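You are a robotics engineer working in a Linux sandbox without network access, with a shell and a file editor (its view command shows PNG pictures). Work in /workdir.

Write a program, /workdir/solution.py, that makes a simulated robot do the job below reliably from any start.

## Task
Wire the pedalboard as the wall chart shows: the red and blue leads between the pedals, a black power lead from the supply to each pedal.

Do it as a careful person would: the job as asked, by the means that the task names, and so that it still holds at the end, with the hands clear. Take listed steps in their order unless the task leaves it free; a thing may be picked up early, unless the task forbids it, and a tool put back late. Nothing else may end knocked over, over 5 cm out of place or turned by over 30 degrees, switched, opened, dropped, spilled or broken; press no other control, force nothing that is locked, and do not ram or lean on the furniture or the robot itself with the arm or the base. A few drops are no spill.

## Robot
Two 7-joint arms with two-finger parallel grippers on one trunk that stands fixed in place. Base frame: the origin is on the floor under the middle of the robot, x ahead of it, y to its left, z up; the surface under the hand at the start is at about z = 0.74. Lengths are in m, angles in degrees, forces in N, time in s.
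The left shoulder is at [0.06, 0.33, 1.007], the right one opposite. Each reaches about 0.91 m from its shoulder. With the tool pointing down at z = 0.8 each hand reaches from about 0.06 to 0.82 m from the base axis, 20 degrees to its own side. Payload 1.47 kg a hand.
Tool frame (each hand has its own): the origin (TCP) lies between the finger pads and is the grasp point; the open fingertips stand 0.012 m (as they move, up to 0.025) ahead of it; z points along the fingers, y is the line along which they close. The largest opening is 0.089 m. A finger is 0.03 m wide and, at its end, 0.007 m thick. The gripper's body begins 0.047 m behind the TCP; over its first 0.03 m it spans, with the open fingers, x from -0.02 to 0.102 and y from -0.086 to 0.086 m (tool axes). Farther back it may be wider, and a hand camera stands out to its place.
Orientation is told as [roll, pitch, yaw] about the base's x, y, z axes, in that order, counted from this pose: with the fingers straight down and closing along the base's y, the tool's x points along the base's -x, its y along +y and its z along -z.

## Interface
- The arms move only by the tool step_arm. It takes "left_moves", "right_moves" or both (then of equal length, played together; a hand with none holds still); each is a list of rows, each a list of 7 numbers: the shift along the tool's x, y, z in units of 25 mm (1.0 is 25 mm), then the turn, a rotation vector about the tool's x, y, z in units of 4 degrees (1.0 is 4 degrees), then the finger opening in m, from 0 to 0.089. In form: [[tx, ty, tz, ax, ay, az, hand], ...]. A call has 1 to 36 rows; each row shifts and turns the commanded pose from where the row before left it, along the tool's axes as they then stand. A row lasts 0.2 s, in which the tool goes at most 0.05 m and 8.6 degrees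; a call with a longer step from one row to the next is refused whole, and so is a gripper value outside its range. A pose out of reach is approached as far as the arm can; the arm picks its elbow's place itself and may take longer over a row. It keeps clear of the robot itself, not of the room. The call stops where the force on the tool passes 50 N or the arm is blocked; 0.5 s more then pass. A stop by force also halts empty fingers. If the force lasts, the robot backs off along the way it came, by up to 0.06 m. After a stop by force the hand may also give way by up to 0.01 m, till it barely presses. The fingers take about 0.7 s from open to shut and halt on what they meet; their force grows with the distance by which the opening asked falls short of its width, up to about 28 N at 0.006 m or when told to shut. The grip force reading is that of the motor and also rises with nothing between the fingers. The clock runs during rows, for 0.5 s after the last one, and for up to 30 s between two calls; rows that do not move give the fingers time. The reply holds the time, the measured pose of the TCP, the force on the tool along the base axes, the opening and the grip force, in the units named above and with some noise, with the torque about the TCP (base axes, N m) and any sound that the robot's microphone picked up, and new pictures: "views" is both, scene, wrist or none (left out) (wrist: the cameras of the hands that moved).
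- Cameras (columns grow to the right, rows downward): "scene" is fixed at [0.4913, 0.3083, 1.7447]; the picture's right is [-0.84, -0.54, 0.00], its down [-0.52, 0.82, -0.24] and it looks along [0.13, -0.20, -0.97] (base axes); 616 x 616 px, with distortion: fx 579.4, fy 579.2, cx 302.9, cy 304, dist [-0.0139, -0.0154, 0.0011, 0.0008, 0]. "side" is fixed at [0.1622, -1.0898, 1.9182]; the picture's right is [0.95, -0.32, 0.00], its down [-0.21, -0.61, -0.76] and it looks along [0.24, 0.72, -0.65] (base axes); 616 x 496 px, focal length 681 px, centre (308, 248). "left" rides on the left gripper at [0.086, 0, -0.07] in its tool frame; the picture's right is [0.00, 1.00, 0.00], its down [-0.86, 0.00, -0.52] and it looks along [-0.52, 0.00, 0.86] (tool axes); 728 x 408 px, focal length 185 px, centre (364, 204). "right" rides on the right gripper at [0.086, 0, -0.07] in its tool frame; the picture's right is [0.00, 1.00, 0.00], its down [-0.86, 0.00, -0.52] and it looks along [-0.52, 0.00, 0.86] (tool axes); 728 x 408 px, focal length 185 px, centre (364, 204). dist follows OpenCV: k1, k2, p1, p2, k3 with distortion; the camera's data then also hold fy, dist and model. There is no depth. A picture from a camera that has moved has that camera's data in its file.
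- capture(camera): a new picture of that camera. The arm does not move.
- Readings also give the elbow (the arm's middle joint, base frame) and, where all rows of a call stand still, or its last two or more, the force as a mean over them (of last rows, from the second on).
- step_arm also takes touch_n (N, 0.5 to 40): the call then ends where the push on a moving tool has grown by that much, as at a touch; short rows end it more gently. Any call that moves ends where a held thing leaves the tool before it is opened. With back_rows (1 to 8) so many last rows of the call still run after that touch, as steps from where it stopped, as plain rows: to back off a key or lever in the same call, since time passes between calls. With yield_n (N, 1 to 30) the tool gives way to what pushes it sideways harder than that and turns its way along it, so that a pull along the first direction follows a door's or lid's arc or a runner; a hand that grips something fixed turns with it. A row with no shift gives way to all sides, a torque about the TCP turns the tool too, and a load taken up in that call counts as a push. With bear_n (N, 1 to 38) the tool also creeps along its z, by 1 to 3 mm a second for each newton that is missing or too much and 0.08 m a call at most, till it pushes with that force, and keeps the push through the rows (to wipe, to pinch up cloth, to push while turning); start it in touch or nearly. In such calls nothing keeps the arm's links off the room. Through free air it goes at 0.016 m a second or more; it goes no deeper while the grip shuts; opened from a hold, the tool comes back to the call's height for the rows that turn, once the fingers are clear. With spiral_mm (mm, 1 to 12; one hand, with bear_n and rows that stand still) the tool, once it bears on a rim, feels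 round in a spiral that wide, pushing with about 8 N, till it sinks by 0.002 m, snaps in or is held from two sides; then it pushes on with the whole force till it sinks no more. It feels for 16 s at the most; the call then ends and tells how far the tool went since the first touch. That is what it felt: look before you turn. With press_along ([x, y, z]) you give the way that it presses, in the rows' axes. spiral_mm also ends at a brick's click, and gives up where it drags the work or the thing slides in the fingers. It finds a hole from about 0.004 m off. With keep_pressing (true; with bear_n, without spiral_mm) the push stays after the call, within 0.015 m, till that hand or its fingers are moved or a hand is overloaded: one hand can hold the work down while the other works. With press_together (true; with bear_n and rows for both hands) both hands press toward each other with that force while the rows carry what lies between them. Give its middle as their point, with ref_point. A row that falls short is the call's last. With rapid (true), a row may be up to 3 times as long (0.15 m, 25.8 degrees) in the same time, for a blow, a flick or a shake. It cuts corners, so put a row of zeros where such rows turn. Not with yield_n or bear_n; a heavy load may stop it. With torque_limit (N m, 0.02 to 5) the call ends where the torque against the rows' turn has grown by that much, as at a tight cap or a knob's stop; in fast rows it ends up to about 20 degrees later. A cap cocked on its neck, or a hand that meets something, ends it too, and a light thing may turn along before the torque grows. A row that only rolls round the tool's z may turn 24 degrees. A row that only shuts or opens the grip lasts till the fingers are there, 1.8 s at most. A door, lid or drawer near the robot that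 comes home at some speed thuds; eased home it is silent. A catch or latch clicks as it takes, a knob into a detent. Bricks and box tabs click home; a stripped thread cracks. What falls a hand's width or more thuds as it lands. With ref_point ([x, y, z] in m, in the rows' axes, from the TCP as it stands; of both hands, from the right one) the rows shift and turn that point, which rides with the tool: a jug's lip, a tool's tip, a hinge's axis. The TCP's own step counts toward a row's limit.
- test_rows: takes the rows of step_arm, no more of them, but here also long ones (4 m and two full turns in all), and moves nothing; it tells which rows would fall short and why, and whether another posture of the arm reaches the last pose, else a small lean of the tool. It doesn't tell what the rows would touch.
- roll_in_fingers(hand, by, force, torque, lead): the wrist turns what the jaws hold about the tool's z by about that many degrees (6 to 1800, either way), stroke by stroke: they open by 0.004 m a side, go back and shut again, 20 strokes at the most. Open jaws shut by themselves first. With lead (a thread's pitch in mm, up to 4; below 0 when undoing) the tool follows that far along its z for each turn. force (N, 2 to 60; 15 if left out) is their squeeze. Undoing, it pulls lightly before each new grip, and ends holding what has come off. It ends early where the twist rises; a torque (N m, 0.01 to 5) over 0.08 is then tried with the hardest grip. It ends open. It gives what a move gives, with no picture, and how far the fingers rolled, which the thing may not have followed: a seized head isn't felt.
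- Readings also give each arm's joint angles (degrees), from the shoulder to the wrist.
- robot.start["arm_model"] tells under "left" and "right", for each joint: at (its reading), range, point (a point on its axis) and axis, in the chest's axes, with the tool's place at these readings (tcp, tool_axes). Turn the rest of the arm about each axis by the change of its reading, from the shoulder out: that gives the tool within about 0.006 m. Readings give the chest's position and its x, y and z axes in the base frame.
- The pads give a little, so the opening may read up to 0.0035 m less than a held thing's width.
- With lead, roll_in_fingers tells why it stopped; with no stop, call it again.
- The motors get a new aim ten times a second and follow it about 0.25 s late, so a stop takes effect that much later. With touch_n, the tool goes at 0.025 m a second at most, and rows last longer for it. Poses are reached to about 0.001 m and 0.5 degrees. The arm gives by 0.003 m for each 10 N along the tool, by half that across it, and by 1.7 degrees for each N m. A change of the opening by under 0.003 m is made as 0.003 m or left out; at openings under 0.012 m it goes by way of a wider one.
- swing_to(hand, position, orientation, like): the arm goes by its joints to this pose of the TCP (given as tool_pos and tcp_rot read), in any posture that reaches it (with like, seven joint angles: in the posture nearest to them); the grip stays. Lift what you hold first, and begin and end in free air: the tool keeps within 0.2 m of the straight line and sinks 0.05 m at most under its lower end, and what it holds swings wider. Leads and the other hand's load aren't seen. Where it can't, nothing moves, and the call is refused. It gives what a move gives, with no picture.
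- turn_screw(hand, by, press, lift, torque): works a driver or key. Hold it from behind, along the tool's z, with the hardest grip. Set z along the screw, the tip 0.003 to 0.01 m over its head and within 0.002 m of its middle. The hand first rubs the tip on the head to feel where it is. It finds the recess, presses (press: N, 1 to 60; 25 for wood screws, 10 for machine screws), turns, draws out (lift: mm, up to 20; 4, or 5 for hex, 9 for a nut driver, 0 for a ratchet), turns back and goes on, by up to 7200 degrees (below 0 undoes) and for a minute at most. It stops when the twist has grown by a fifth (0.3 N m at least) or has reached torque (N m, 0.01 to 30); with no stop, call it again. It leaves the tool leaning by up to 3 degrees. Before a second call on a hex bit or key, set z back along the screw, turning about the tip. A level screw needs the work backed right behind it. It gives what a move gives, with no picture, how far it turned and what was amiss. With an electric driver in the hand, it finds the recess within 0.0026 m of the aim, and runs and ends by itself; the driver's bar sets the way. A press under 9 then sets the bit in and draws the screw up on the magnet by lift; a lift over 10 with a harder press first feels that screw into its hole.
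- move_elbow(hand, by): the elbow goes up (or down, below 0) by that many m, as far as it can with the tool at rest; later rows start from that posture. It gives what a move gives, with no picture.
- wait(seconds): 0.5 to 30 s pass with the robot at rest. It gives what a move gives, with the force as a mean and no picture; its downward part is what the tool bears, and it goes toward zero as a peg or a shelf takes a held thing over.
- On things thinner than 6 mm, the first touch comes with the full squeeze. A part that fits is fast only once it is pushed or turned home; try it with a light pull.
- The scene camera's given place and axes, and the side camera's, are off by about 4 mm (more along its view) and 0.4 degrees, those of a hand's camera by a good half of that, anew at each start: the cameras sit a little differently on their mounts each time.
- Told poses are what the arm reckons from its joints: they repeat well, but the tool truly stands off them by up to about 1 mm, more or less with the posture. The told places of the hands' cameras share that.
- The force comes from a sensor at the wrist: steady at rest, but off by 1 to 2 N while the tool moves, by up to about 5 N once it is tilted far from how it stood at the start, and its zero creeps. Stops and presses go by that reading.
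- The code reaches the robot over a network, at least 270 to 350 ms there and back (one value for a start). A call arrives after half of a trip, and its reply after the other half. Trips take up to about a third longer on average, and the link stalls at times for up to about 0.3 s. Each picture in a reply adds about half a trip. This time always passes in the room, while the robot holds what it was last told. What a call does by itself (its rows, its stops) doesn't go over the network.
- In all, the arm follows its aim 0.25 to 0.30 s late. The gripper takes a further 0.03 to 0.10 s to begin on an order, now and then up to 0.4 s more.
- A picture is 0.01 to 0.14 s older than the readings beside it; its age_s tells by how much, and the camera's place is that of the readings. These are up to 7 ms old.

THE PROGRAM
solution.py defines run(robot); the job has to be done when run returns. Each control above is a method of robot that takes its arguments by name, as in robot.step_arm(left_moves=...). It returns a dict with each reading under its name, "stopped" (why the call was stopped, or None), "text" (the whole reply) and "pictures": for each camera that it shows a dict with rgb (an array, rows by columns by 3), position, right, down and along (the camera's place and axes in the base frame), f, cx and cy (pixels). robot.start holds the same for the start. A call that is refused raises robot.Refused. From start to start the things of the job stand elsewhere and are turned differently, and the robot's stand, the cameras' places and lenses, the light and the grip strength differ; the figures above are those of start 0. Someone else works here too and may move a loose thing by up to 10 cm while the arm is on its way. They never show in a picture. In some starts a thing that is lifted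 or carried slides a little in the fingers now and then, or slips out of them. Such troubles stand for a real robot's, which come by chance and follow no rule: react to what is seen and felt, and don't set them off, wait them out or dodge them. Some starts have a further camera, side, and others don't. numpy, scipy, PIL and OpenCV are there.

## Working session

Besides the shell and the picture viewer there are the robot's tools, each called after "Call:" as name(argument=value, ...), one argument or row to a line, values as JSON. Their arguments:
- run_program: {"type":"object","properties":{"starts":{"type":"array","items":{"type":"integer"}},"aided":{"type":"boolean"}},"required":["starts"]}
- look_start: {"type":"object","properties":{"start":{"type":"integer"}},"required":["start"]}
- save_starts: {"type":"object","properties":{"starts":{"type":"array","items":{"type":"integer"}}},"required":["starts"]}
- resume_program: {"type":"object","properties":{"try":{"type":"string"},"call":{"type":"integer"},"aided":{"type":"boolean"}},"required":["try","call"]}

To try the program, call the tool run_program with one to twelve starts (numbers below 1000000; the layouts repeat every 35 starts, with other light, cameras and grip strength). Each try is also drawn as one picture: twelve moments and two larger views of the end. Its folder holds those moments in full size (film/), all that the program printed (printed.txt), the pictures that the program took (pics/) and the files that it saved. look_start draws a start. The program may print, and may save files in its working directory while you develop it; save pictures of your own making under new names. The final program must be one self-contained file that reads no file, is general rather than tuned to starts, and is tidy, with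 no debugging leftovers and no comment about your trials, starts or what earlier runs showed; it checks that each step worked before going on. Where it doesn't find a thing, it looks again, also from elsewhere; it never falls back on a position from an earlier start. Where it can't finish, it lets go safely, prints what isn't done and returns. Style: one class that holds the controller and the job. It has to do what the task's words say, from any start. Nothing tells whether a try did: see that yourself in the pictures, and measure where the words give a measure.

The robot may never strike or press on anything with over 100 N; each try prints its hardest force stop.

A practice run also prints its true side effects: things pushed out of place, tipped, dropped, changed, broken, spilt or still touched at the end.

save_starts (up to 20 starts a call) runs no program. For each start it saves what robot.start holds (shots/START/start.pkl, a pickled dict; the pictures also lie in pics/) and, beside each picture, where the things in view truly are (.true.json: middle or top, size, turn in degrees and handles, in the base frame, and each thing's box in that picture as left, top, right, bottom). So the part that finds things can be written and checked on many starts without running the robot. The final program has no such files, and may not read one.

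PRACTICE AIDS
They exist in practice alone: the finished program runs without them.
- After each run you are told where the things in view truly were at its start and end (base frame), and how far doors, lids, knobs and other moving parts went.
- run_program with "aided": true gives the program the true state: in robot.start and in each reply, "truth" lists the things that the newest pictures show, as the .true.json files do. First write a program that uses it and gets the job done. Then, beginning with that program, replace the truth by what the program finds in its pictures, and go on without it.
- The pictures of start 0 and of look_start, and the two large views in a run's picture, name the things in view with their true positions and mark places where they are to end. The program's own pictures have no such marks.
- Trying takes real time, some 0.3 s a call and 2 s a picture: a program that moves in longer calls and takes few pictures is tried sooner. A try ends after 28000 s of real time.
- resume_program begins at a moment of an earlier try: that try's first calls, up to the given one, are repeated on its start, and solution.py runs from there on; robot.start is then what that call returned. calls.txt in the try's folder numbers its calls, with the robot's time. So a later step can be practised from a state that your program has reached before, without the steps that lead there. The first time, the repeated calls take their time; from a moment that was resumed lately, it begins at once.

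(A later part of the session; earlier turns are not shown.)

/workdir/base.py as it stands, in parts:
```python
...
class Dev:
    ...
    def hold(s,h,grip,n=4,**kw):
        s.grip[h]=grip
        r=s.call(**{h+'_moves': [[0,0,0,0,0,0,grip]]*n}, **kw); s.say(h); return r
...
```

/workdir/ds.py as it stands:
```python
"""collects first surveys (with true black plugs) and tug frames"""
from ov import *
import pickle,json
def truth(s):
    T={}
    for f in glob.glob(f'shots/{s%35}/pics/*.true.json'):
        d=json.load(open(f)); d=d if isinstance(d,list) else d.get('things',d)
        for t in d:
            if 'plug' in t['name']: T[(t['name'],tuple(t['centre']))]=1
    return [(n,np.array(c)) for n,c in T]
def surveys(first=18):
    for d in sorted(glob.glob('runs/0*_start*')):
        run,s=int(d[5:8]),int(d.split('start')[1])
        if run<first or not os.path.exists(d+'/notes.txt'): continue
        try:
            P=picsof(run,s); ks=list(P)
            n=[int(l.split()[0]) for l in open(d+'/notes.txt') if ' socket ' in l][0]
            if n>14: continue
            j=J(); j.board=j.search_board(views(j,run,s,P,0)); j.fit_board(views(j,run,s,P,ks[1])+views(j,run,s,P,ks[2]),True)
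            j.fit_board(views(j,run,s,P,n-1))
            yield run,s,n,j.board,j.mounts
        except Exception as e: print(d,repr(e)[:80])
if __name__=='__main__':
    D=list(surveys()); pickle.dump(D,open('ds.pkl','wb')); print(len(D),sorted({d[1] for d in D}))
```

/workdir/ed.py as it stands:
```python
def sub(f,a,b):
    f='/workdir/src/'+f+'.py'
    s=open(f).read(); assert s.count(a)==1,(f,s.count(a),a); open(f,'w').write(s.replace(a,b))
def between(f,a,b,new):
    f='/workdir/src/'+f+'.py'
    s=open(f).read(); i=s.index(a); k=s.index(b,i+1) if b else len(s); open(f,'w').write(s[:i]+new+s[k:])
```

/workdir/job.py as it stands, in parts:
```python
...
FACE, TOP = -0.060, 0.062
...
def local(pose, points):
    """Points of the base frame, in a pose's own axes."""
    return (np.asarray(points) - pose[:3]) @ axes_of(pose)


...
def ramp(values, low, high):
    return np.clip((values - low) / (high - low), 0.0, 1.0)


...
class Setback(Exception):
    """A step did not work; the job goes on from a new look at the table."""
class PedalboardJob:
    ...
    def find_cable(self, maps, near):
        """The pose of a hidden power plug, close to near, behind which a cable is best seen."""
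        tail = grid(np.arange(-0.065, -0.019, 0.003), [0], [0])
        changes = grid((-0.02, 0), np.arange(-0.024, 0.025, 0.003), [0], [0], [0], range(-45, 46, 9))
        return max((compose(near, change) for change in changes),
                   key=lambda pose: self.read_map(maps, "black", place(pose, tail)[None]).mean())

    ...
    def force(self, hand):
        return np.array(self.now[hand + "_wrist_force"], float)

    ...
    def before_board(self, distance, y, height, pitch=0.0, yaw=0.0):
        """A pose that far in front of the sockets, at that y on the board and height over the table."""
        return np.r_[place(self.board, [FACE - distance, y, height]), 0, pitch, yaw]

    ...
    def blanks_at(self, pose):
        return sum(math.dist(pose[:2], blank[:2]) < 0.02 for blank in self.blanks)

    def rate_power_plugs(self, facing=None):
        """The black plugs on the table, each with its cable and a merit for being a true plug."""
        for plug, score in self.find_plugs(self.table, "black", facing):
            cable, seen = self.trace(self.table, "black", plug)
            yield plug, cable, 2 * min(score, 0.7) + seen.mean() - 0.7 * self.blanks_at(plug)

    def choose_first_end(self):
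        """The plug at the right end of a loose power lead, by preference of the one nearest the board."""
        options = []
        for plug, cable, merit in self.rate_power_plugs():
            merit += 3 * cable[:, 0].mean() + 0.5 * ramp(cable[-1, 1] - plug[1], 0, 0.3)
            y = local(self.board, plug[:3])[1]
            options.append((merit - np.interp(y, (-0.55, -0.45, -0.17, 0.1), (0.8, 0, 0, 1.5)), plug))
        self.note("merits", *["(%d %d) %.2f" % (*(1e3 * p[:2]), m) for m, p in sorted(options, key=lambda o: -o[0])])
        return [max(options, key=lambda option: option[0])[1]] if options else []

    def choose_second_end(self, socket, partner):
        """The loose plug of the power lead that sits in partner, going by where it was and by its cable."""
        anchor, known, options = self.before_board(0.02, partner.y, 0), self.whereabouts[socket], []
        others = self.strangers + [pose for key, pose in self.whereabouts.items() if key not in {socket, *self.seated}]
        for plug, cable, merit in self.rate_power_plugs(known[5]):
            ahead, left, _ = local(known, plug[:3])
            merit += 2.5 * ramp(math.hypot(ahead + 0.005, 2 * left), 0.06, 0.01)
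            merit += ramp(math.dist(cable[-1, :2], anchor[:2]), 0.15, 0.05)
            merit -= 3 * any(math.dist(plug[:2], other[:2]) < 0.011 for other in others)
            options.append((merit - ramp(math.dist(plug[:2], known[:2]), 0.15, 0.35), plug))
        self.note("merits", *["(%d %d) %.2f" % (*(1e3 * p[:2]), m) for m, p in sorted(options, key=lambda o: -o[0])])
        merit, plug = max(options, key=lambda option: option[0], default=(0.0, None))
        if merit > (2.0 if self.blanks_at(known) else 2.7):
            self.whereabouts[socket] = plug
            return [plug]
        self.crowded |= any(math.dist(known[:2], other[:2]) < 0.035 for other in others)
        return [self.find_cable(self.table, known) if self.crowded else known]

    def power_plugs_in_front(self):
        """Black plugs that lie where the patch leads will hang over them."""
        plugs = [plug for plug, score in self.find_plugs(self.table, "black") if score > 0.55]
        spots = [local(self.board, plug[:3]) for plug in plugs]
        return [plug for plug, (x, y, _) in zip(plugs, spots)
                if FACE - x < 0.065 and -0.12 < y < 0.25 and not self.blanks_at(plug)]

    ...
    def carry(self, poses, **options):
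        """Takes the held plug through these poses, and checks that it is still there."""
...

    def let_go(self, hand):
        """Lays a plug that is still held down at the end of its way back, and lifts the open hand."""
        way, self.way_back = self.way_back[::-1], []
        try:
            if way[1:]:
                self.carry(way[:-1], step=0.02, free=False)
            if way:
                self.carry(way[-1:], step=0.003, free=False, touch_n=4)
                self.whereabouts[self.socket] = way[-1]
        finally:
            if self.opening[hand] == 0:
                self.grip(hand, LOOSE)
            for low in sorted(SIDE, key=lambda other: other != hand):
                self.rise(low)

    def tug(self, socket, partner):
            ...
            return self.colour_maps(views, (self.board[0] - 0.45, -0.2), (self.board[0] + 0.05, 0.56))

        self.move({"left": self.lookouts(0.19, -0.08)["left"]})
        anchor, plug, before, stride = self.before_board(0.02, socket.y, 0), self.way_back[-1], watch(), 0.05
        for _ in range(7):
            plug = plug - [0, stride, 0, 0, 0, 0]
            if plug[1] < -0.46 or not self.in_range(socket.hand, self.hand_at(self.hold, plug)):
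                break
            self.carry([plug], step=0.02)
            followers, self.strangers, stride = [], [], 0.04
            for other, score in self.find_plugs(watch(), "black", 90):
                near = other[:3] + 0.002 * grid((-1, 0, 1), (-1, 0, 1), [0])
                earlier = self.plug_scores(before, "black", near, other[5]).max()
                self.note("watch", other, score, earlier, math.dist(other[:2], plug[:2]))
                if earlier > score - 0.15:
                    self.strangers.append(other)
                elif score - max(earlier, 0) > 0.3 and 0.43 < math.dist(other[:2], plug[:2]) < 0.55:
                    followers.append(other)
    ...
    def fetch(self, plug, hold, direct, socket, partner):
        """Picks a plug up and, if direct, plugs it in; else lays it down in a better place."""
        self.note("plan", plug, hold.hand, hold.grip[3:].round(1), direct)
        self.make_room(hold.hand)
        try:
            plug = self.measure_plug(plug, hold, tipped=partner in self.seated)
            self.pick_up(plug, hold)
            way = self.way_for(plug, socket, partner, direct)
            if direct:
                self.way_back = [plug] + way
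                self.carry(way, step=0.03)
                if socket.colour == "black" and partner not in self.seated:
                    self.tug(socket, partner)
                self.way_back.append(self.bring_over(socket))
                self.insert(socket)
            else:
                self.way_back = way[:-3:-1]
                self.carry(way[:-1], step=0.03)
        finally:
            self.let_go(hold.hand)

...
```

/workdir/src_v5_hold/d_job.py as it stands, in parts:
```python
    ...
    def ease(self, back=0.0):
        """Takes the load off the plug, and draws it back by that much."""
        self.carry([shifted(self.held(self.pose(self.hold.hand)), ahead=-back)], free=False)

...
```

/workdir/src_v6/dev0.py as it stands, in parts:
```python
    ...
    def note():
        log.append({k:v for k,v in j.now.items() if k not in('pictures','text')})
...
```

View /workdir/view/a.png

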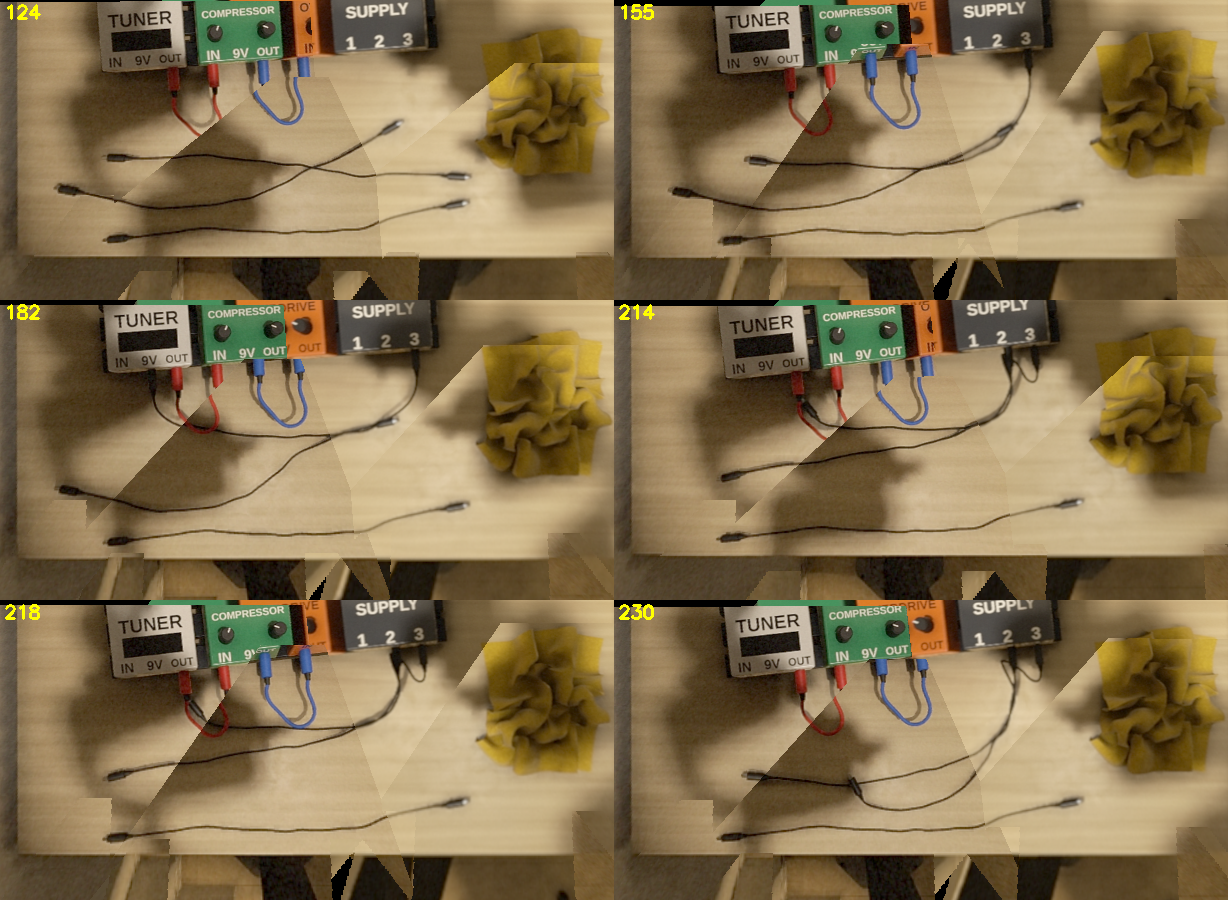

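```bash
cd /workdir && cat sv.py off.py | head -70; grep -h -A1 "socket supply" runs/03[0-2]*/notes.txt | grep merits | cut -c1-130 | head -80; ls runs/032_start224/pics | sed -n '120,150p' | grep png | tr '\n' ' '
```

```text
from ov import *
import sys
def state(run,s,upto):
    j=J(); P=picsof(run,s); ks=list(P)
    j.board=j.search_board(views(j,run,s,P,0)); j.fit_board(views(j,run,s,P,ks[1])+views(j,run,s,P,ks[2]),True)
    names=[]
    for l in open(f'runs/{run:03d}_start{s}/notes.txt'):
        w=l.split()
        if w[2]=='socket' and int(w[0])<upto: names.append(' '.join(w[3:]))
    S={x.name:x for p in WIRING for x in p}
    j.seated={S[n] for n in names if n!=names[-1]}
    return j,P
def show(j,maps,plugs=()):
    im=(np.dstack([maps['red']+maps['black'],maps['black'],maps['blue']+maps['black']]).clip(0,1)*255).astype('u1')
    im=np.ascontiguousarray(im)
    for p,sc in plugs:
        a=((p[:2]-maps['corner'])/CELL)[::-1]; b=((place(p,[0.035,0,0])[:2]-maps['corner'])/CELL)[::-1]
        cv2.line(im,tuple(a.astype(int)),tuple(b.astype(int)),(0,255,0))
    return np.ascontiguousarray(im[::-1,::-1])
if __name__=='__main__':
    run,s=int(sys.argv[1]),int(sys.argv[2]); ims=[]
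    for a in sys.argv[3:]:
        n,col=a.split(':'); n=int(n)
        j,P=state(run,s,n); V=views(j,run,s,P,n-1)+views(j,run,s,P,n); j.fit_board(V)
        maps=j.colour_maps(V,(j.board[0]-0.45,-0.5),(j.board[0]+0.05,0.56)); F=j.find_plugs(maps,col)
        print(n,[(np.round(p[[0,1,5]]*[1e3,1e3,1]).tolist(),round(float(sc),2)) for p,sc in F])
        ims+=[show(j,maps,F),gam(V[2 if V[2]['name']=='left' else 3]['rgb'].astype('u1'))[:333]]
    save('a',montage(ims,2))
"""offline: choice of first end and staging on recorded first surveys"""
from ds import *
D=pickle.load(open('ds.pkl','rb')); seen=set()
for run,s,n,b,m in D:
    if s in seen: continue
    seen.add(s); j=J(); j.board,j.mounts=b,m; P=picsof(run,s); j.blanks=[]; j.back_wall=b[0]+0.09; j.crowded=False
    N=[]; j.note=lambda *a:N.append(a)
    j.table=j.colour_maps(views(j,run,s,P,n-1)+views(j,run,s,P,n),(j.board[0]-0.45,-0.5),(j.board[0]+0.05,0.56))
    f=j.power_plugs_in_front(); j.choose_first_end()
    print(s,s%35,' '.join(N[0][1:5]),'front',[np.round(p[:2]*1e3).tolist() for p in f])
    if f:
        plug,hold,direct=j.plan(f,*WIRING[-1][::-1],True); print('    ',hold.hand,hold.grip[3:].round(),j.clear_roll(hold,plug),j.free_spot(plug,WIRING[-1][1]).round(3))
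161 t=371 merits (507 -109) 4.43 (515 -189) 4.43 (444 -109) 4.28 (501 22) 2.76 (545 400) 2.43 (504 325) 2.42 (480 403) 2.28 (506 2
218 t=504 merits (513 -191) 4.41 (444 -109) 4.28 (553 20) 3.35 (550 169) 2.55 (504 325) 2.41 (481 403) 2.28 (544 204) 2.20 (441 -8
274 t=653 merits (443 -109) 4.28 (748 -91) 2.79 (542 196) 2.75 (283 -5) 2.56 (619 216) 2.34 (364 65) 2.32 (481 403) 2.28 (496 152)
136 t=333 merits (487 -84) 4.33 (433 -115) 4.16 (381 -192) 3.97 (370 -434) 2.69 (522 418) 2.33 (430 400) 2.16 (436 -87) 2.10 (360 
194 t=469 merits (433 -115) 4.16 (379 -191) 3.97 (214 -342) 3.17 (368 -434) 2.67 (430 398) 2.16 (359 317) 1.97 (212 23) 1.94 (212 
252 t=610 merits (381 -194) 3.97 (215 -340) 3.17 (483 143) 2.39 (215 -143) 2.28 (360 317) 1.98 (215 -272) 1.83 (215 -245) 1.74 (21
131 t=319 merits (526 -180) 4.52 (586 -156) 4.41 (455 -102) 4.28 (527 -91) 3.14 (419 -435) 2.81 (557 332) 2.52 (518 307) 2.42 (490
188 t=457 merits (609 -176) 4.53 (455 -99) 4.28 (594 -66) 3.77 (573 -39) 3.66 (419 -435) 3.22 (558 14) 3.12 (569 -21) 2.79 (522 31
245 t=610 merits (456 -99) 4.28 (563 -14) 3.22 (560 76) 2.73 (488 410) 2.27 (557 149) 2.24 (455 -69) 1.77 (395 481) 1.69 (362 149)
118 t=273 merits (617 -112) 4.65 (479 -237) 4.25 (405 -147) 4.25 (437 102) 2.91 (581 391) 2.66 (440 68) 2.34 (434 274) 2.26 (495 3
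175 t=409 merits (479 -237) 4.25 (407 -147) 4.25 (437 101) 2.88 (440 70) 2.36 (415 -119) 2.33 (434 274) 2.26 (575 210) 2.25 (496 3
232 t=546 merits (407 -147) 4.25 (419 -432) 2.68 (576 206) 2.46 (765 -429) 2.25 (495 359) 2.24 (414 -119) 2.18 (603 302) 1.99 (366
113 t=285 merits (440 -120) 4.09 (306 -240) 3.81 (300 -147) 3.72 (296 -249) 3.35 (305 25) 2.65 (419 386) 2.08 (374 344) 1.82 (344 
171 t=425 merits (306 -239) 3.85 (301 -147) 3.79 (304 22) 2.79 (262 -150) 2.12 (375 343) 1.86 (345 268) 1.85 (462 175) 1.76 (313 6
227 t=572 merits (303 -150) 3.90 (468 -69) 3.31 (321 -432) 2.34 (300 -120) 2.06 (457 149) 1.90 (375 343) 1.86 (468 163) 1.84 (187 
130 t=312 merits (563 -179) 4.47 (524 -72) 4.45 (510 -150) 4.24 (419 -435) 2.95 (525 442) 2.45 (503 329) 2.33 (420 355) 2.25 (299 
187 t=446 merits (523 -72) 4.45 (510 -147) 4.24 (420 -435) 3.00 (768 -114) 2.77 (525 443) 2.45 (420 355) 2.25 (562 191) 2.08 (391 
247 t=584 merits (508 -146) 4.24 (577 -3) 3.23 (561 167) 2.75 (420 353) 2.25 (304 130) 1.74 (322 142) 1.52 (393 484) 1.47 (436 485
117 t=275 merits (545 -180) 4.50 (434 -200) 4.20 (398 -126) 4.09 (523 332) 2.51 (458 310) 2.19 (391 391) 2.09 (623 172) 2.02 (397 
153 t=359 merits (552 -182) 4.45 (437 -203) 4.20 (399 -126) 4.10 (420 -432) 3.52 (527 298) 2.45 (432 -177) 2.29 (459 310) 2.20 (39
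209 t=496 merits (436 -203) 4.20 (400 -125) 4.09 (458 310) 2.19 (431 -177) 2.15 (391 391) 2.09 (395 362) 1.92 (644 116) 1.91 (398 
265 t=636 merits (400 -125) 4.10 (597 -93) 3.71 (420 -432) 3.35 (553 119) 2.59 (391 391) 2.10 (397 -96) 2.04 (396 362) 1.89 (411 4
303 t=729 merits (407 -125) 3.73 (607 -94) 3.71 (557 122) 2.43 (403 -96) 2.20 (514 93) 2.10 (359 145) 1.90 (412 -440) 1.84 (397 29
118 t=285 merits (552 -85) 4.28 (423 -154) 4.22 (385 -185) 4.00 (451 355) 2.33 (513 404) 2.26 (373 323) 1.99 (459 230) 1.45 (229 3
176 t=425 merits (424 -157) 4.22 (388 -183) 4.01 (232 77) 2.22 (449 353) 2.12 (232 49) 1.98 (374 323) 1.82 (230 418) 1.19 (230 349
232 t=562 merits (389 -185) 4.00 (231 34) 2.44 (507 181) 2.11 (374 326) 2.01 (233 61) 1.97 (230 -126) 1.95 (230 404) 1.29 (231 209
116 t=271 merits (452 -83) 4.11 (385 -52) 4.05 (328 -74) 3.81 (377 464) 2.10 (412 427) 2.05 (310 439) 1.82 (392 349) 1.50 (389 228
174 t=415 merits (386 -52) 4.05 (327 -72) 3.82 (390 -27) 2.15 (378 462) 2.06 (425 203) 1.95 (311 437) 1.82 (261 163) 1.46 (260 196
232 t=559 merits (328 -75) 3.82 (440 13) 3.26 (425 64) 2.98 (430 230) 2.09 (310 437) 1.82 (296 533) 1.49 (307 409) 0.72 (257 152) 
147 t=342 merits (576 -179) 4.62 (456 -126) 4.39 (489 -245) 4.38 (468 -432) 2.91 (584 333) 2.62 (534 380) 2.40 (516 265) 2.38 (504
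207 t=478 merits (455 -128) 4.38 (486 -248) 4.38 (609 -57) 3.83 (467 -434) 3.23 (534 382) 2.40 (515 265) 2.30 (504 182) 2.00 (516 
264 t=616 merits (488 -246) 4.38 (609 -55) 3.73 (492 28) 3.19 (468 -432) 2.82 (491 62) 2.69 (573 155) 2.56 (494 84) 2.47 (512 263)
114 t=276 merits (513 -186) 4.30 (414 -156) 4.13 (311 -148) 3.88 (264 -185) 2.55 (318 -432) 2.46 (446 323) 2.31 (407 356) 2.13 (31
193 t=470 merits (414 -157) 4.13 (312 -153) 3.83 (434 5) 2.50 (318 -432) 2.36 (407 358) 2.13 (440 172) 2.10 (315 -123) 1.97 (369 3
249 t=619 merits (312 -148) 3.88 (454 -39) 3.18 (394 -33) 3.12 (433 7) 2.63 (265 -185) 2.55 (316 -432) 2.52 (370 361) 1.86 (315 -1
118 t=286 merits (488 -159) 4.39 (468 -88) 4.25 (410 -236) 4.07 (369 -435) 3.02 (506 355) 2.39 (474 422) 2.25 (390 274) 2.07 (386 
174 t=428 merits (469 -88) 4.25 (410 -240) 4.06 (475 421) 2.26 (392 274) 2.07 (505 149) 1.95 (335 481) 1.79 (538 235) 1.77 (470 39
232 t=576 merits (411 -237) 4.07 (516 -88) 3.45 (370 -435) 2.95 (231 -333) 2.77 (513 142) 2.42 (502 131) 2.25 (391 274) 2.07 (229 
116 t=277 merits (533 -143) 4.42 (496 -140) 4.38 (442 -75) 4.18 (502 151) 2.61 (526 373) 2.49 (491 371) 2.39 (500 -93) 2.37 (440 4
172 t=411 merits (495 -140) 4.38 (441 -74) 4.18 (544 197) 2.65 (283 23) 2.40 (490 370) 2.38 (439 434) 2.18 (388 479) 1.90 (418 484
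229 t=547 merits (442 -75) 4.18 (554 46) 3.22 (440 434) 2.18 (362 146) 2.15 (551 219) 2.06 (442 406) 1.76 (391 478) 1.71 (419 481)
117 t=281 merits (552 -201) 4.60 (524 -97) 4.43 (479 -232) 4.27 (590 313) 2.43 (534 416) 2.41 (299 -8) 2.28 (476 277) 2.27 (476 -2
205 t=502 merits (527 -97) 4.45 (479 -232) 4.28 (565 25) 3.22 (535 415) 2.45 (731 484) 2.17 (481 -204) 2.02 (476 277) 1.89 (458 48
264 t=636 merits (480 -234) 4.28 (565 28) 3.15 (582 193) 2.54 (571 193) 2.33 (477 277) 2.10 (304 136) 1.91 (597 271) 1.61 (457 484
118 t=281 merits (533 -112) 4.40 (468 -211) 4.22 (486 -129) 4.10 (707 -146) 4.05 (750 -144) 3.77 (417 -437) 2.99 (449 31) 2.67 (52
177 t=429 merits (468 -211) 4.23 (486 -129) 4.10 (419 -435) 2.76 (444 4) 2.35 (476 379) 2.29 (413 298) 2.23 (297 -6) 2.23 (558 157
234 t=582 merits (486 -129) 4.28 (596 -71) 3.60 (567 -14) 3.28 (419 -435) 3.12 (294 -317) 2.61 (477 -103) 2.49 (567 152) 2.37 (476
145 t=352 merits (546 -94) 4.62 (482 -206) 4.30 (393 -115) 3.04 (611 416) 2.63 (464 304) 2.30 (581 140) 1.97 (390 370) 1.79 (395 3
203 t=494 merits (482 -207) 4.30 (392 -117) 3.13 (464 304) 2.30 (554 187) 2.26 (382 479) 1.77 (410 482) 1.70 (361 182) 1.67 (394 3
259 t=621 merits (590 -94) 3.86 (392 -115) 3.84 (541 -52) 3.68 (476 -34) 3.37 (538 157) 2.59 (497 146) 2.54 (392 481) 1.76 (620 29
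267 t=642 merits (394 -117) 3.68 (541 -55) 3.61 (539 164) 2.44 (362 185) 2.23 (598 284) 2.00 (410 484) 1.84 (367 158) 1.66 (391 -8
113 t=279 merits (469 -119) 4.33 (505 -52) 4.26 (400 -132) 4.03 (467 89) 3.09 (371 -387) 2.86 (217 -328) 2.85 (476 389) 2.33 (439 
169 t=415 merits (505 -54) 4.25 (400 -134) 4.03 (220 -333) 3.06 (373 -386) 3.06 (218 -399) 2.56 (437 452) 2.27 (376 376) 2.03 (487
193 t=483 merits (573 -49) 4.35 (401 -135) 4.03 (371 -387) 2.86 (488 77) 2.85 (219 -336) 2.78 (456 352) 2.33 (498 216) 2.26 (495 1
209 t=535 merits (456 -77) 4.21 (401 -134) 4.03 (221 -243) 2.76 (453 350) 2.35 (498 216) 2.33 (500 167) 2.23 (375 379) 2.03 (221 1
265 t=671 merits (400 -134) 4.03 (502 -18) 3.13 (307 -179) 2.94 (372 -387) 2.67 (219 -337) 2.65 (375 377) 2.03 (579 172) 1.89 (222
147 t=353 merits (505 -203) 4.50 (451 -225) 4.34 (466 -69) 4.08 (466 13) 2.69 (468 -42) 2.50 (555 305) 2.49 (487 437) 2.28 (547 28
226 t=550 merits (464 -72) 4.17 (450 -246) 4.16 (444 -15) 2.49 (485 422) 2.22 (533 228) 2.19 (585 225) 2.11 (390 484) 1.94 (434 48
285 t=691 merits (451 -248) 4.28 (590 -20) 3.64 (571 26) 3.29 (592 210) 2.50 (581 200) 2.49 (533 230) 2.44 (392 482) 1.77 (424 487
125 t=303 merits (607 -119) 4.56 (463 -21) 4.19 (428 -45) 4.17 (442 38) 3.59 (434 101) 2.93 (416 -381) 2.71 (539 382) 2.57 (529 45
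182 t=453 merits (463 -22) 4.20 (428 -42) 4.19 (434 98) 2.93 (419 -378) 2.86 (445 50) 2.37 (529 455) 2.31 (415 487) 2.20 (568 204)
241 t=590 merits (428 -45) 4.33 (654 -42) 3.39 (419 -380) 3.11 (657 -14) 2.86 (567 200) 2.54 (528 457) 2.32 (428 -20) 2.22 (410 53
133 t=326 merits (559 -94) 4.50 (452 -176) 4.27 (499 -123) 4.26 (419 -381) 3.19 (553 410) 2.50 (424 382) 2.27 (469 335) 2.26 (452 
192 t=465 merits (453 -174) 4.28 (499 -125) 4.26 (451 0) 3.26 (447 59) 2.77 (447 87) 2.62 (469 336) 2.27 (424 380) 2.26 (285 111) 
249 t=611 merits (498 -126) 4.28 (419 -381) 3.17 (467 46) 2.87 (423 380) 2.29 (471 107) 2.27 (465 71) 2.26 (542 191) 1.95 (414 533
120 t=295 merits (494 -198) 4.46 (485 -78) 4.26 (437 -179) 4.19 (735 -93) 3.92 (444 187) 2.88 (545 316) 2.46 (440 436) 2.27 (399 3
208 t=515 merits (484 -78) 4.27 (436 -179) 4.16 (484 -49) 2.38 (286 13) 2.33 (438 436) 2.27 (535 187) 2.22 (400 328) 2.16 (397 481
267 t=660 merits (437 -180) 4.16 (575 -21) 3.60 (548 26) 3.33 (537 193) 2.48 (438 -151) 2.33 (401 328) 2.16 (363 142) 2.01 (540 21
113 t=278 merits (430 -281) 4.20 (504 -211) 4.05 (475 -129) 3.97 (417 -435) 2.74 (525 307) 2.45 (363 65) 2.40 (447 113) 2.33 (504 
169 t=424 merits (503 -206) 4.38 (475 -129) 4.30 (524 307) 2.45 (503 376) 2.30 (590 260) 2.14 (286 -18) 1.91 (557 179) 1.89 (493 3
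226 t=565 merits (475 -129) 4.30 (421 -434) 2.81 (562 166) 2.64 (552 152) 2.43 (504 376) 2.30 (357 -166) 2.17 (390 479) 1.90 (364 
118 t=288 merits (592 -177) 4.64 (563 -71) 4.45 (485 -201) 4.30 (796 -80) 3.95 (472 -432) 3.02 (593 -150) 2.86 (568 338) 2.64 (508
175 t=426 merits (563 -74) 4.45 (485 -204) 4.30 (610 17) 3.39 (562 -45) 2.65 (508 439) 2.46 (488 -176) 2.39 (472 311) 2.30 (449 48
234 t=565 merits (486 -203) 4.30 (609 25) 3.12 (471 -432) 2.99 (462 -485) 2.73 (580 181) 2.73 (489 -174) 2.45 (471 310) 2.31 (442 
124 t=288 merits (491 -186) 4.42 (563 -85) 4.32 (449 -186) 4.14 (501 20) 2.99 (518 326) 2.42 (504 38) 2.39 (470 400) 2.33 (396 325
182 t=426 merits (575 -80) 4.39 (449 -185) 4.14 (422 -434) 3.19 (551 13) 3.10 (562 -34) 2.37 (473 398) 2.37 (397 323) 2.15 (446 30
291 t=698 merits (449 -185) 4.14 (567 -74) 3.54 (422 -435) 3.49 (537 -31) 3.20 (530 62) 2.86 (521 32) 2.84 (531 111) 2.49 (396 325
235_left.png 237_left.png 238_right.png 256_left.png 256_right.png 257_left.png 257_right.png 261_left.png 261_right.png 262_left.png 262_right.png 274_left.png 274_right.png 275_left.png 275_right.png 278_left.png 
```

```bash
cd /workdir && cp -r src src_v7 && cat src/b_see.py
```

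```text
    # ------------------------------------------------------------------ pictures

    def views_of(self, reply):
        """The reply's pictures, each with a mask of what the camera's own hand leaves free."""
        views = []
        for name, picture in reply["pictures"].items():
            free = np.ones(picture["rgb"].shape[:2], np.float32)
            if name in SIDE:
                gap = 810 * reply[name + "_grip_width"]
                hand = np.array([(0, 204), (0, 131), (1.1 * gap - 5, 131), (0.9 * gap - 5, 66),
                                 (gap - 5, 16), (gap + 20, 16), (gap + 62, 81),
                                 (0.6 * gap + 175, 141), (270, 204)])
                for side in (1, -1):
                    corners = hand * [side, 1] + [picture["cx"], picture["cy"]]
                    cv2.fillPoly(free, [corners.astype(np.int32)], 0)
            views.append(dict(
                name=name, rgb=picture["rgb"].astype(np.float32), free=free, mixes={},
                eye=np.array(picture["position"], float), f=picture["f"],
                axes=np.array([picture["right"], picture["down"], picture["along"]], float),
                centre=np.array([picture["cx"], picture["cy"]]) - 0.5))
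        return views

    def project(self, view, points, mounts=None):
        """Pixels of points, with the camera's mounting error; far off for points behind it."""
        mount = (mounts or self.mounts).get(view["name"], np.zeros(6))
        axes = Rotation.from_rotvec(mount[3:]).as_matrix() @ view["axes"]
        ray = (points - view["eye"] - mount[:3] @ view["axes"]) @ axes.T
        return ray[..., :2] / np.maximum(ray[..., 2:], 1e-3) * view["f"] + view["centre"]

    def measure_edges(self, view, pose, mounts, reach):
        """Finds the board's outline in a picture, within reach (m) of where the pose puts it.

        Gives the points in view, the edge's pixel and normal at each, and a weight."""
        found = [(np.zeros((0, 3)), np.zeros((0, 2)), np.zeros((0, 2)), np.zeros(0))]
        for mix, points, along, outward in self.board_outline(local(pose, view["eye"])):
            depth = (place(pose, points) - view["eye"]) @ view["axes"][2]
            if not (depth > 0.04).any():
                continue
            if mix not in view["mixes"]:
                view["mixes"][mix] = cv2.GaussianBlur(view["rgb"] @ np.float32(mix), (0, 0), 0.7)
            pixels, ahead, outside = (self.project(view, place(pose, points + 0.001 * step), mounts)
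                                      for step in (0, along, outward))
            tangent = unit(ahead - pixels)
            normal = tangent[:, ::-1] * [1, -1]
            normal *= np.sign(((outside - pixels) * normal).sum(1, keepdims=True))
            span = max(2.5, reach * view["f"] / np.median(depth[depth > 0.04]))
            steps = np.arange(-span - 1, span + 1.01, 0.5)
            lines = pixels[:, None] + steps[:, None] * normal[:, None]
            profile = sum(sample(view["mixes"][mix], lines + k * tangent[:, None])
                          for k in (-1.2, 0, 1.2)) / 3
            fall, steps = profile[:, :-4] - profile[:, 4:], steps[2:-2]
            best = np.argmax(fall * np.exp(-0.5 * (steps / span) ** 2), 1).clip(1, len(steps) - 2)
            before, peak, after = (fall[np.arange(len(best)), best + k] for k in (-1, 0, 1))
            shift = steps[best] + 0.25 * (before - after) / np.minimum(
                before - 2 * peak + after, -1e-6)
            is_edge = (peak >= before) & (peak >= after) & (peak > 4)
            weight = is_edge * peak / (abs(peak) + 12)
            seen = (depth > 0.04) & (sample(view["free"], lines).min(1) > 0.99)
            edge = pixels + (is_edge * shift)[:, None] * normal
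            found.append((points[seen], edge[seen], normal[seen], weight[seen]))
        return [np.concatenate(part) for part in zip(*found)]

    def align(self, views, pose, calibrate):
        """Fits the board's pose to its edges, and with calibrate the hand cameras' mounting errors.

        Gives both, the number of outline points that agree, and their share of those in view."""
        hands = list(SIDE) if calibrate else []
        scale = np.r_[0.05, 0.05, 0, 0, 0, 10, np.tile([0.0025, 0.0025, 0.003, 0.004, 0.004, 0.004], len(hands))]
        start = np.r_[pose, np.zeros(6 * len(hands))]

        def unpack(state):
            values = start + scale * state
            return values[:6], dict(zip(hands, values[6:].reshape(-1, 6))) or self.mounts

        def misses(state):
            fitted, mounts = unpack(state)
            return np.concatenate([((self.project(view, place(fitted, points), mounts) - edge) * normal).sum(1)
                                   for view, (points, edge, normal, _) in zip(views, edges)])

        state = np.zeros(len(scale))
        for reach in (0.008, 0.005, 0.004, 0.003, 0.002, 0.002):
            edges = [self.measure_edges(view, *unpack(state), reach) for view in views]
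            weight, miss = np.concatenate([e[3] for e in edges]), misses(state)
            slope = np.stack([(misses(state + 1e-4 * step) - miss) / 1e-4
                              for step in np.eye(len(state))], 1)
            change = np.zeros(len(state))
            for _ in range(8):
                trust = weight / (1 + ((miss + slope @ change) / max(0.5, 150 * reach)) ** 2)
                change = -np.linalg.solve(slope.T @ (trust[:, None] * slope) + np.eye(len(state)),
                                          slope.T @ (trust * miss) + state)
            state += change
        agree = int(((abs(misses(state)) < 0.9) & (weight > 0)).sum())
        return *unpack(state), agree, agree / max(len(weight), 1)

    # ------------------------------------------------------------------ seeing the board

    @staticmethod
    def board_outline(eye, names=tuple(UNITS)):
        """Points on the units' silhouettes as seen from eye, with directions along and out."""
        outline = []
        for name in names:
            box, mix = UNITS[name]
            facing = np.array([eye < box[0], eye > box[1]])
            points, along = [], []
            for a, i, j in itertools.product(range(3), (0, 1), (0, 1)):
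                b, c = (a + 1) % 3, (a + 2) % 3
                if facing[i, b] != facing[j, c]:
                    count = int((box[1, a] - box[0, a]) / 0.007)
                    edge = np.linspace(box[0], box[1], count + 2)[1:-1]
                    edge[:, b], edge[:, c] = box[i, b], box[j, c]
                    points += list(edge)
                    along += [np.eye(3)[a]] * count
            points, along = np.array(points), np.array(along)
            shown = np.ones(len(points), bool)
            for other in set(UNITS) - {name}:
                cuts = (UNITS[other][0][:, None] + [[[-0.002]], [[0.002]]] - points) / (eye - points)
                enter, leave = cuts.min(0).max(1), cuts.max(0).min(1)
                shown &= (enter > leave) | (leave < 0)
            outward = unit(np.cross(along, points - eye))
            outward *= np.sign(((points - box.mean(0)) * outward).sum(1, keepdims=True))
            outline.append((mix, points[shown], along[shown], outward[shown]))
        return outline

    def search_board(self, views):
        """The board's rough pose, from the green and the orange pedal side by side."""
        hues = []
        for view in views:
            logs = np.log(cv2.GaussianBlur(view["rgb"], (0, 0), 1.0) + 6)
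            redness = logs[..., 0] - logs[..., 1]
            for name, hue in (("compressor", ramp(-redness, 0.15, 0.4)),
                              ("overdrive", ramp(redness, 0.5, 0.8))):
                hues.append((view, name, cv2.GaussianBlur((hue - 0.3) * view["free"], (0, 0), 1.0)))
        pose = np.array([0.65, 0.1, TABLE, 0, 0, 0])
        for fine, spans, steps in ((False, (0.3, 0.39, 42), (0.015, 0.015, 6)),
                                   (True, (0.045, 0.021, 21), (0.003, 0.003, 1.2))):
            xs, ys, yaws = (middle + np.arange(-span, span + 1e-6, step)
                            for middle, span, step in zip(pose[[0, 1, 5]], spans, steps))
            places = grid(xs, ys, [TABLE])
            score = np.zeros((len(yaws), len(places)))
            for view, name, hue in hues:
                if fine:
                    _, rim, _, outward = self.board_outline(local(pose, view["eye"]), [name])[0]
                    points = np.r_[(rim - 0.004 * outward)[::2], (rim + 0.004 * outward)[::2]]
                    signs = np.repeat([1, -1], len(points) // 2)
                else:
                    low, high = UNITS[name][0]
                    points = low + grid((0.03, 0.25, 0.5, 0.9), (0.1, 0.5, 0.9), [1]) * (high - low)
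                    signs = np.ones(len(points))
                for row, yaw in zip(score, yaws):
                    turned = place(np.array([0, 0, 0, 0, 0, yaw]), points)
                    row += warp(hue, self.project(view, places[:, None] + turned)) @ signs
            turn, spot = np.unravel_index(score.argmax(), score.shape)
            pose = np.r_[places[spot], 0, 0, yaws[turn]]
        return pose

    def fit_board(self, views, calibrate=False):
        """Updates the board's pose from these views, whether it has stayed or been moved."""
        fits = [self.align(views, guess, calibrate) for guess in (self.board, self.search_board(views))]
        pose, mounts, agree, share = fits[int(fits[1][2] > 1.2 * fits[0][2])]
        self.fit_quality = [(a, round(s, 2), *(1e3 * (p - self.board)[:2]).round().tolist()) for p, _, a, s in fits]
        if agree < 20 or share < 0.25:
            raise Setback("the board was not found")
        self.board, self.mounts = pose, mounts

    # ------------------------------------------------------------------ seeing plugs

    def colour_maps(self, views, low, high, height=0.007):
        """How red, blue and black each cell between two corners looks, at a height over the table.

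        The board is left out, and so are the plugs in it that stand over that height."""
        xs, ys = np.arange(low[0], high[0], CELL), np.arange(low[1], high[1], CELL)
        cells = np.stack(np.meshgrid(xs, ys, [TABLE + height], indexing="ij"), -1)[:, :, 0]
        disc = cv2.getStructuringElement(cv2.MORPH_ELLIPSE, (23, 23))
        sums, total = np.zeros((3, len(xs), len(ys))), 0.0
        for view in views:
            free = view["free"].copy()
            for near, far in [BOARD_SHADOW, *self.solids()] if height < SOCKET_HEIGHT else BOARD_SOLIDS:
                corners = place(self.board, grid((near[0], far[0]), np.linspace(near[1], far[1], 12),
                                                 (near[2], far[2])))
                corners = corners[(corners - view["eye"]) @ view["axes"][2] > 0.015]
                if len(corners) > 2:
                    hull = cv2.convexHull(self.project(view, corners).astype(np.int32))
                    cv2.fillConvexPoly(free, hull, 0)
            pixels = self.project(view, cells)
            steep = ramp(unit(view["eye"] - cells)[..., 2], 0.3, 1.0)
            weight = (warp(free, pixels) > 0.99) * steep ** 4
            if weight.max() < 0.01:
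                continue
            top = warp(cv2.GaussianBlur(view["rgb"], (0, 0), 0.5), pixels) + 2
            tints = top[weight > 0.2 * weight.max()]
            r, g, b = np.moveaxis(top / np.median(tints / tints[:, 1:2], 0), -1, 0)
            light = cv2.morphologyEx(cv2.GaussianBlur(g, (0, 0), 1.0), cv2.MORPH_CLOSE, disc)
            yellow = cv2.GaussianBlur(ramp((g - b) / (g + 0.1 * light), 0.3, 0.45), (0, 0), 2.0)
            cloth = cv2.morphologyEx(np.float32(yellow > 0.6), cv2.MORPH_CLOSE, disc)
            red, blue = ramp((r - g) / light, 0.15, 0.7), ramp((b - r) / light, 0.3, 0.8)
            black = ramp(1 - r / light, 0.2, 0.65) * (1 - blue)
            sums += weight * np.array([red, blue, black]) * (1 - cv2.dilate(cloth, np.ones((7, 7))))
            total += weight
        maps = np.float32(sums / np.maximum(total, 1e-4))
        return dict(zip(PLUGS, maps), corner=np.array(low[:2]))

    def solids(self):
        """Boxes, in the board's axes, round the board and the plugs that sit in it."""
        boxes = list(BOARD_SOLIDS)
        for socket in self.seated:
            plug = PLUGS[socket.colour]
            size = np.array([plug["half"] + 0.005, plug["radius"], plug["radius"]])
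            middle = np.array([FACE - size[0], socket.y, SOCKET_HEIGHT])
            boxes.append([middle - size, middle + size])
        return np.array(boxes)

    @staticmethod
    def read_map(maps, colour, points):
        return warp(maps[colour], ((points[..., :2] - maps["corner"]) / CELL)[..., ::-1])

    def plug_scores(self, maps, colour, spots, heading):
        """How well the map shows a plug's body, with a cable behind it, at each spot."""
        radius, half = PLUGS[colour]["radius"], PLUGS[colour]["half"]
        across = np.arange(-0.006, 0.0061, CELL)

        def read(along, aside):
            turned = place(np.array([0, 0, 0, 0, 0, heading]), grid(along, aside, [0]))
            return self.read_map(maps, colour, spots[:, None] + turned).reshape(len(spots), len(along), -1)

        body, tail = np.linspace(0.002 - half, half - 0.002, 6), half + np.array([0.012, 0.019, 0.026, 0.033])
        parts = ((1.0, body, radius - 0.002), (-0.6, body, radius + 0.0045),
                 (-0.4, (half + 0.004, half + 0.007), 0.0045), (-0.25, (-half - 0.012, -half - 0.02), 0.0065))
        behind, ahead = (read(sign * tail, across).max(2).mean(1) for sign in (-1, 1))
        return (sum(share * read(along, (-aside, aside)).mean((1, 2)) for share, along, aside in parts)
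                + 0.6 * np.minimum(behind - 0.7, 0) - 0.2 * ahead)

    def find_plugs(self, maps, colour, facing=None):
        """Poses of the plugs of one colour that lie on the table, each with a score, best first.

        Where another cable makes it doubtful which end is the tip, facing is the likely heading."""
        radius, half = PLUGS[colour]["radius"], PLUGS[colour]["half"]
        solid = cv2.GaussianBlur(maps[colour], (0, 0), 0.003 / CELL)
        spots = np.argwhere(solid > 0.45)[:20000] * CELL + maps["corner"]
        if not len(spots):
            return []
        spots = np.c_[spots, np.full(len(spots), TABLE + radius)]
        headings = np.arange(0, 360, 6.0)
        scores = np.array([self.plug_scores(maps, colour, spots, heading) for heading in headings])
        if facing is not None:
            scores -= 0.25 * ramp(abs(wrap(headings - facing)), 40, 120)[:, None]
        best, plugs = scores.max(0), []
        while best.max() > 0.2 and len(plugs) < 10:
            spot = best.argmax()
            plugs.append((np.r_[spots[spot], 0, 0, headings[scores[:, spot].argmax()]], best[spot]))
            apart = local(plugs[-1][0], spots)
            best[np.hypot(apart[:, 0] / (2.2 * half), apart[:, 1] / (1.6 * radius)) < 1] = 0
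        return plugs

    def find_in_socket(self, maps, socket):
        """Where a plug that stands in the socket has its middle, and the score for that."""
        plug = PLUGS[socket.colour]
        offsets = grid(np.arange(-0.003, plug["pin"] + 0.003, 0.0005), (-0.001, 0, 0.001), [0])
        spots = place(self.before_board(plug["half"], socket.y, SOCKET_HEIGHT, 0, self.board[5]), -offsets)
        scores = self.plug_scores(maps, socket.colour, spots, self.board[5])
        return spots[scores.argmax()], scores.max()

    def trace(self, maps, colour, plug):
        """Follows a cable from its plug for a power lead's length, straight on at crossings.

        Gives poses along it that face the plug, and whether a cable was seen at each."""
        stride, bends = 0.005, grid(np.arange(-24, 25, 3), np.arange(-15, 16, 1.5))
        angles = np.radians(bends[:, :1] + bends[:, 1:] * np.arange(7))
        arcs = stride * np.cumsum(np.exp(1j * angles), 1)
        effort = 0.0004 * bends[:, 0] ** 2 + 0.003 * bends[:, 1] ** 2
        heading = -np.exp(1j * np.radians(plug[5]))
        here, poses, seen = complex(*plug[:2]) + 0.02 * heading, [], []
        for _ in range(round((CABLE + 0.01) / stride)):
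            ahead = here + heading * arcs
            cover = ramp(self.read_map(maps, colour, np.stack([ahead.real, ahead.imag], -1)), 0.1, 0.6)
            best = np.argmax(cover.mean(1) - effort)
            here, heading = ahead[best, 0], heading * arcs[best, 0] / stride
            poses.append([here.real, here.imag, plug[2], 0, 0, np.angle(-heading, deg=True)])
            seen.append(cover[best, 0] > 0.4)
        return np.array(poses), np.array(seen)

    def find_cable(self, maps, near):
        """The pose of a hidden power plug, close to near, behind which a cable is best seen."""
        tail = grid(np.arange(-0.065, -0.019, 0.003), [0], [0])
        changes = grid((-0.02, 0), np.arange(-0.024, 0.025, 0.003), [0], [0], [0], range(-45, 46, 9))
        return max((compose(near, change) for change in changes),
                   key=lambda pose: self.read_map(maps, "black", place(pose, tail)[None]).mean())

    def find_front(self, view, plug):
        """Moves a power plug's pose along its axis to where the dark body meets the bright pin."""
        along = np.arange(-0.016, 0.0161, 0.0005)
        probes = place(plug, grid(POWER["half"] + 0.001 + along, np.linspace(-0.0045, 0.0045, 7), [0]))
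        light = np.log(sample(view["rgb"][..., 0], self.project(view, probes)) + 10)
        rise = np.correlate(light.reshape(len(along), -1).mean(1), [-1] * 4 + [0] + [1] * 4)
        return shifted(plug, ahead=along[4 + rise.argmax()])
```

```bash
cd /workdir && cat > e1.py <<'EOF'
from ed import *
between('d_job','    def choose_first_end(self):','    def power_plugs_in_front','''    def choose_first_end(self):
        """The plug at the right end of a loose power lead.

        Leads near the board go first, and so does a plug that a finished lead would lie across."""
        options = []
        for plug, cable, merit in self.rate_power_plugs():
            x, y, _ = local(self.board, plug[:3])
            merit += 0.4 * ramp(merit, 2.0, 2.3) * ramp(math.dist((x, y), (FACE - 0.08, -0.15)), 0.12, 0.05)
            merit += 3 * cable[:, 0].mean() + 0.5 * ramp(cable[-1, 1] - plug[1], 0, 0.3)
            options.append((merit - np.interp(y, (-0.55, -0.45, -0.17, 0.1), (0.8, 0, 0, 1.5)), plug))
        self.note("merits", *["(%d %d) %.2f" % (*(1e3 * p[:2]), m) for m, p in sorted(options, key=lambda o: -o[0])])
        return [max(options, key=lambda option: option[0])[1]] if options else []

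    def choose_second_end(self, socket, partner):
        """The loose plug of the power lead that sits in partner, going by where it was and by its cable."""
        anchor, known, options = self.before_board(0.02, partner.y, 0), self.whereabouts[socket], []
        rivals = [pose for key, pose in self.whereabouts.items() if key not in {socket, *self.seated}]
        for plug, cable, merit in self.rate_power_plugs(known[5]):
            (ahead, left, _), away = local(known, plug[:3]), math.dist(plug[:2], known[:2])
            merit += 2.5 * ramp(math.hypot(ahead + 0.005, 2 * left), 0.06, 0.01)
            merit += ramp(math.dist(cable[-1, :2], anchor[:2]), 0.15, 0.05)
            merit -= 3 * (any(math.dist(plug[:2], other[:2]) < 0.011 for other in self.strangers)
                          or any(math.dist(plug[:2], other[:2]) < min(away, 0.08) for other in rivals))
            options.append((merit - ramp(away, 0.15, 0.35), plug))
        self.note("merits", *["(%d %d) %.2f" % (*(1e3 * p[:2]), m) for m, p in sorted(options, key=lambda o: -o[0])])
        merit, plug = max(options, key=lambda option: option[0], default=(0.0, None))
        if merit > (2.0 if self.blanks_at(known) else 2.7):
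            self.whereabouts[socket] = plug
            return [plug]
        self.crowded |= any(math.dist(known[:2], other[:2]) < 0.035 for other in self.strangers + rivals)
        return [self.find_cable(self.table, known) if self.crowded else known]

''')
sub('d_job','''    def let_go(self, hand):''','''    def ease(self, poses):
        """Carries the held plug slowly, and gives up where it is held back, as by a snagged cable."""
        self.carry(poses, step=0.003, free=False, touch_n=3)
        self.note("eased", self.force(self.hold.hand), (self.now["stopped"] or "")[28:60])
        if self.now["stopped"]:
            self.crowded = True
            raise Setback(f"the {self.hold.colour} plug is held back")

    def let_go(self, hand):''')
sub('d_job','''            self.carry([plug], step=0.02)
            followers''','''            self.ease([plug])
            followers''')
sub('d_job','''                self.way_back = way[:-3:-1]
                self.carry(way[:-1], step=0.03)
''','''                self.way_back = [plug] + way[:2]
                self.ease(way[:-1])
                self.way_back = way[:-3:-1]
''')
EOF
python e1.py && python mk.py job.py && python mk.py solution.py dev1 && cat src/dev0.py src/exp4.py; sed -n 176,186p runs/032_start224/calls.txt | cut -c1-120
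```

```text
def run(robot):
    import json
    j = PedalboardJob(robot); log=[]
    def note():
        log.append({k:v for k,v in j.now.items() if k not in('pictures','text')})
    j.board = j.search_board(j.views_of(j.now))
    paths={}
    for hand, side in SIDE.items():
        yaw=j.pose(hand)[5]
        paths[hand]=[np.array([0.46,0.2*side,1.02,0,0,yaw+45*np.sign(180*side-yaw)])]
    j.move(paths); note()
    for hand,y,like in (("left",0.10,[55,20,-50,122,18,38,20]),("right",-0.18,[60,28,-35,101,9,38,24])):
        p=j.before_board(0.05,y,0.17,20,180)
        j.now=robot.swing_to(hand=hand,position=p[:3].tolist(),orientation=p[3:].tolist(),like=like); note()
    V=j.look({h:[j.pose(h)] for h in SIDE}); note()
    V+=j.look({"left":[j.before_board(0.085,min(0.16,0.31-j.board[1]),0.185,15,25)],"right":[j.before_board(0.085,-0.24,0.185,15,-5)]}); note()
    ok=j.fit_board(V,True)
    j.opening={'left':0.014,'right':0.014}
    j.look({"left":[j.before_board(0.09,0.07,0.115,0,j.board[5])],"right":[j.before_board(0.09,-0.15,0.115,0,j.board[5])]}); note()
    print(ok,np.round(j.fit_quality,2),[(r['left_joint angles'][6],r['left_elbow'][1]) for r in (log[2],log[4],log[5])])
    json.dump(log,open('log.json','w'))

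def run(robot):
    j = PedalboardJob(robot)
    hand = min(SIDE, key=lambda h: j.pose(h)[2])
    j.opening[hand] = 0.0
    p0 = j.pose(hand)
    A = axes_of(np.r_[0, 0, 0, 0, 0, p0[5] - 180])
    idle = j.force(hand)
    def show(tag):
        p = j.pose(hand)
        F = (j.force(hand) - idle) @ A
        print(tag, "aim", (1e3 * (j.aim[hand] - p0)[:3] @ A).round(1), "at", (1e3 * (p - p0)[:3] @ A).round(1), "F", F.round(1), j.now.get("heard") or "")
        return F
    def go(d, **o):
        j.move({hand: [j.aim[hand] + np.r_[A @ d, 0, 0, 0]]}, step=0.05, free=False, **o)
    for k in range(3):
        go(np.array([-0.001, 0, 0])); show("back")
    go(np.array([0.014 if hand == "right" else 0.02, 0, 0])); show("jab")
176 412.2 s step_arm
177 414.3 s step_arm
178 416.7 s step_arm
179 418.0 s swing_to
180 421.2 s swing_to
181 423.5 s step_arm
182 426.5 s step_arm
183 429.7 s step_arm
184 432.3 s step_arm
185 436.7 s step_arm
186 438.1 s step_arm
```

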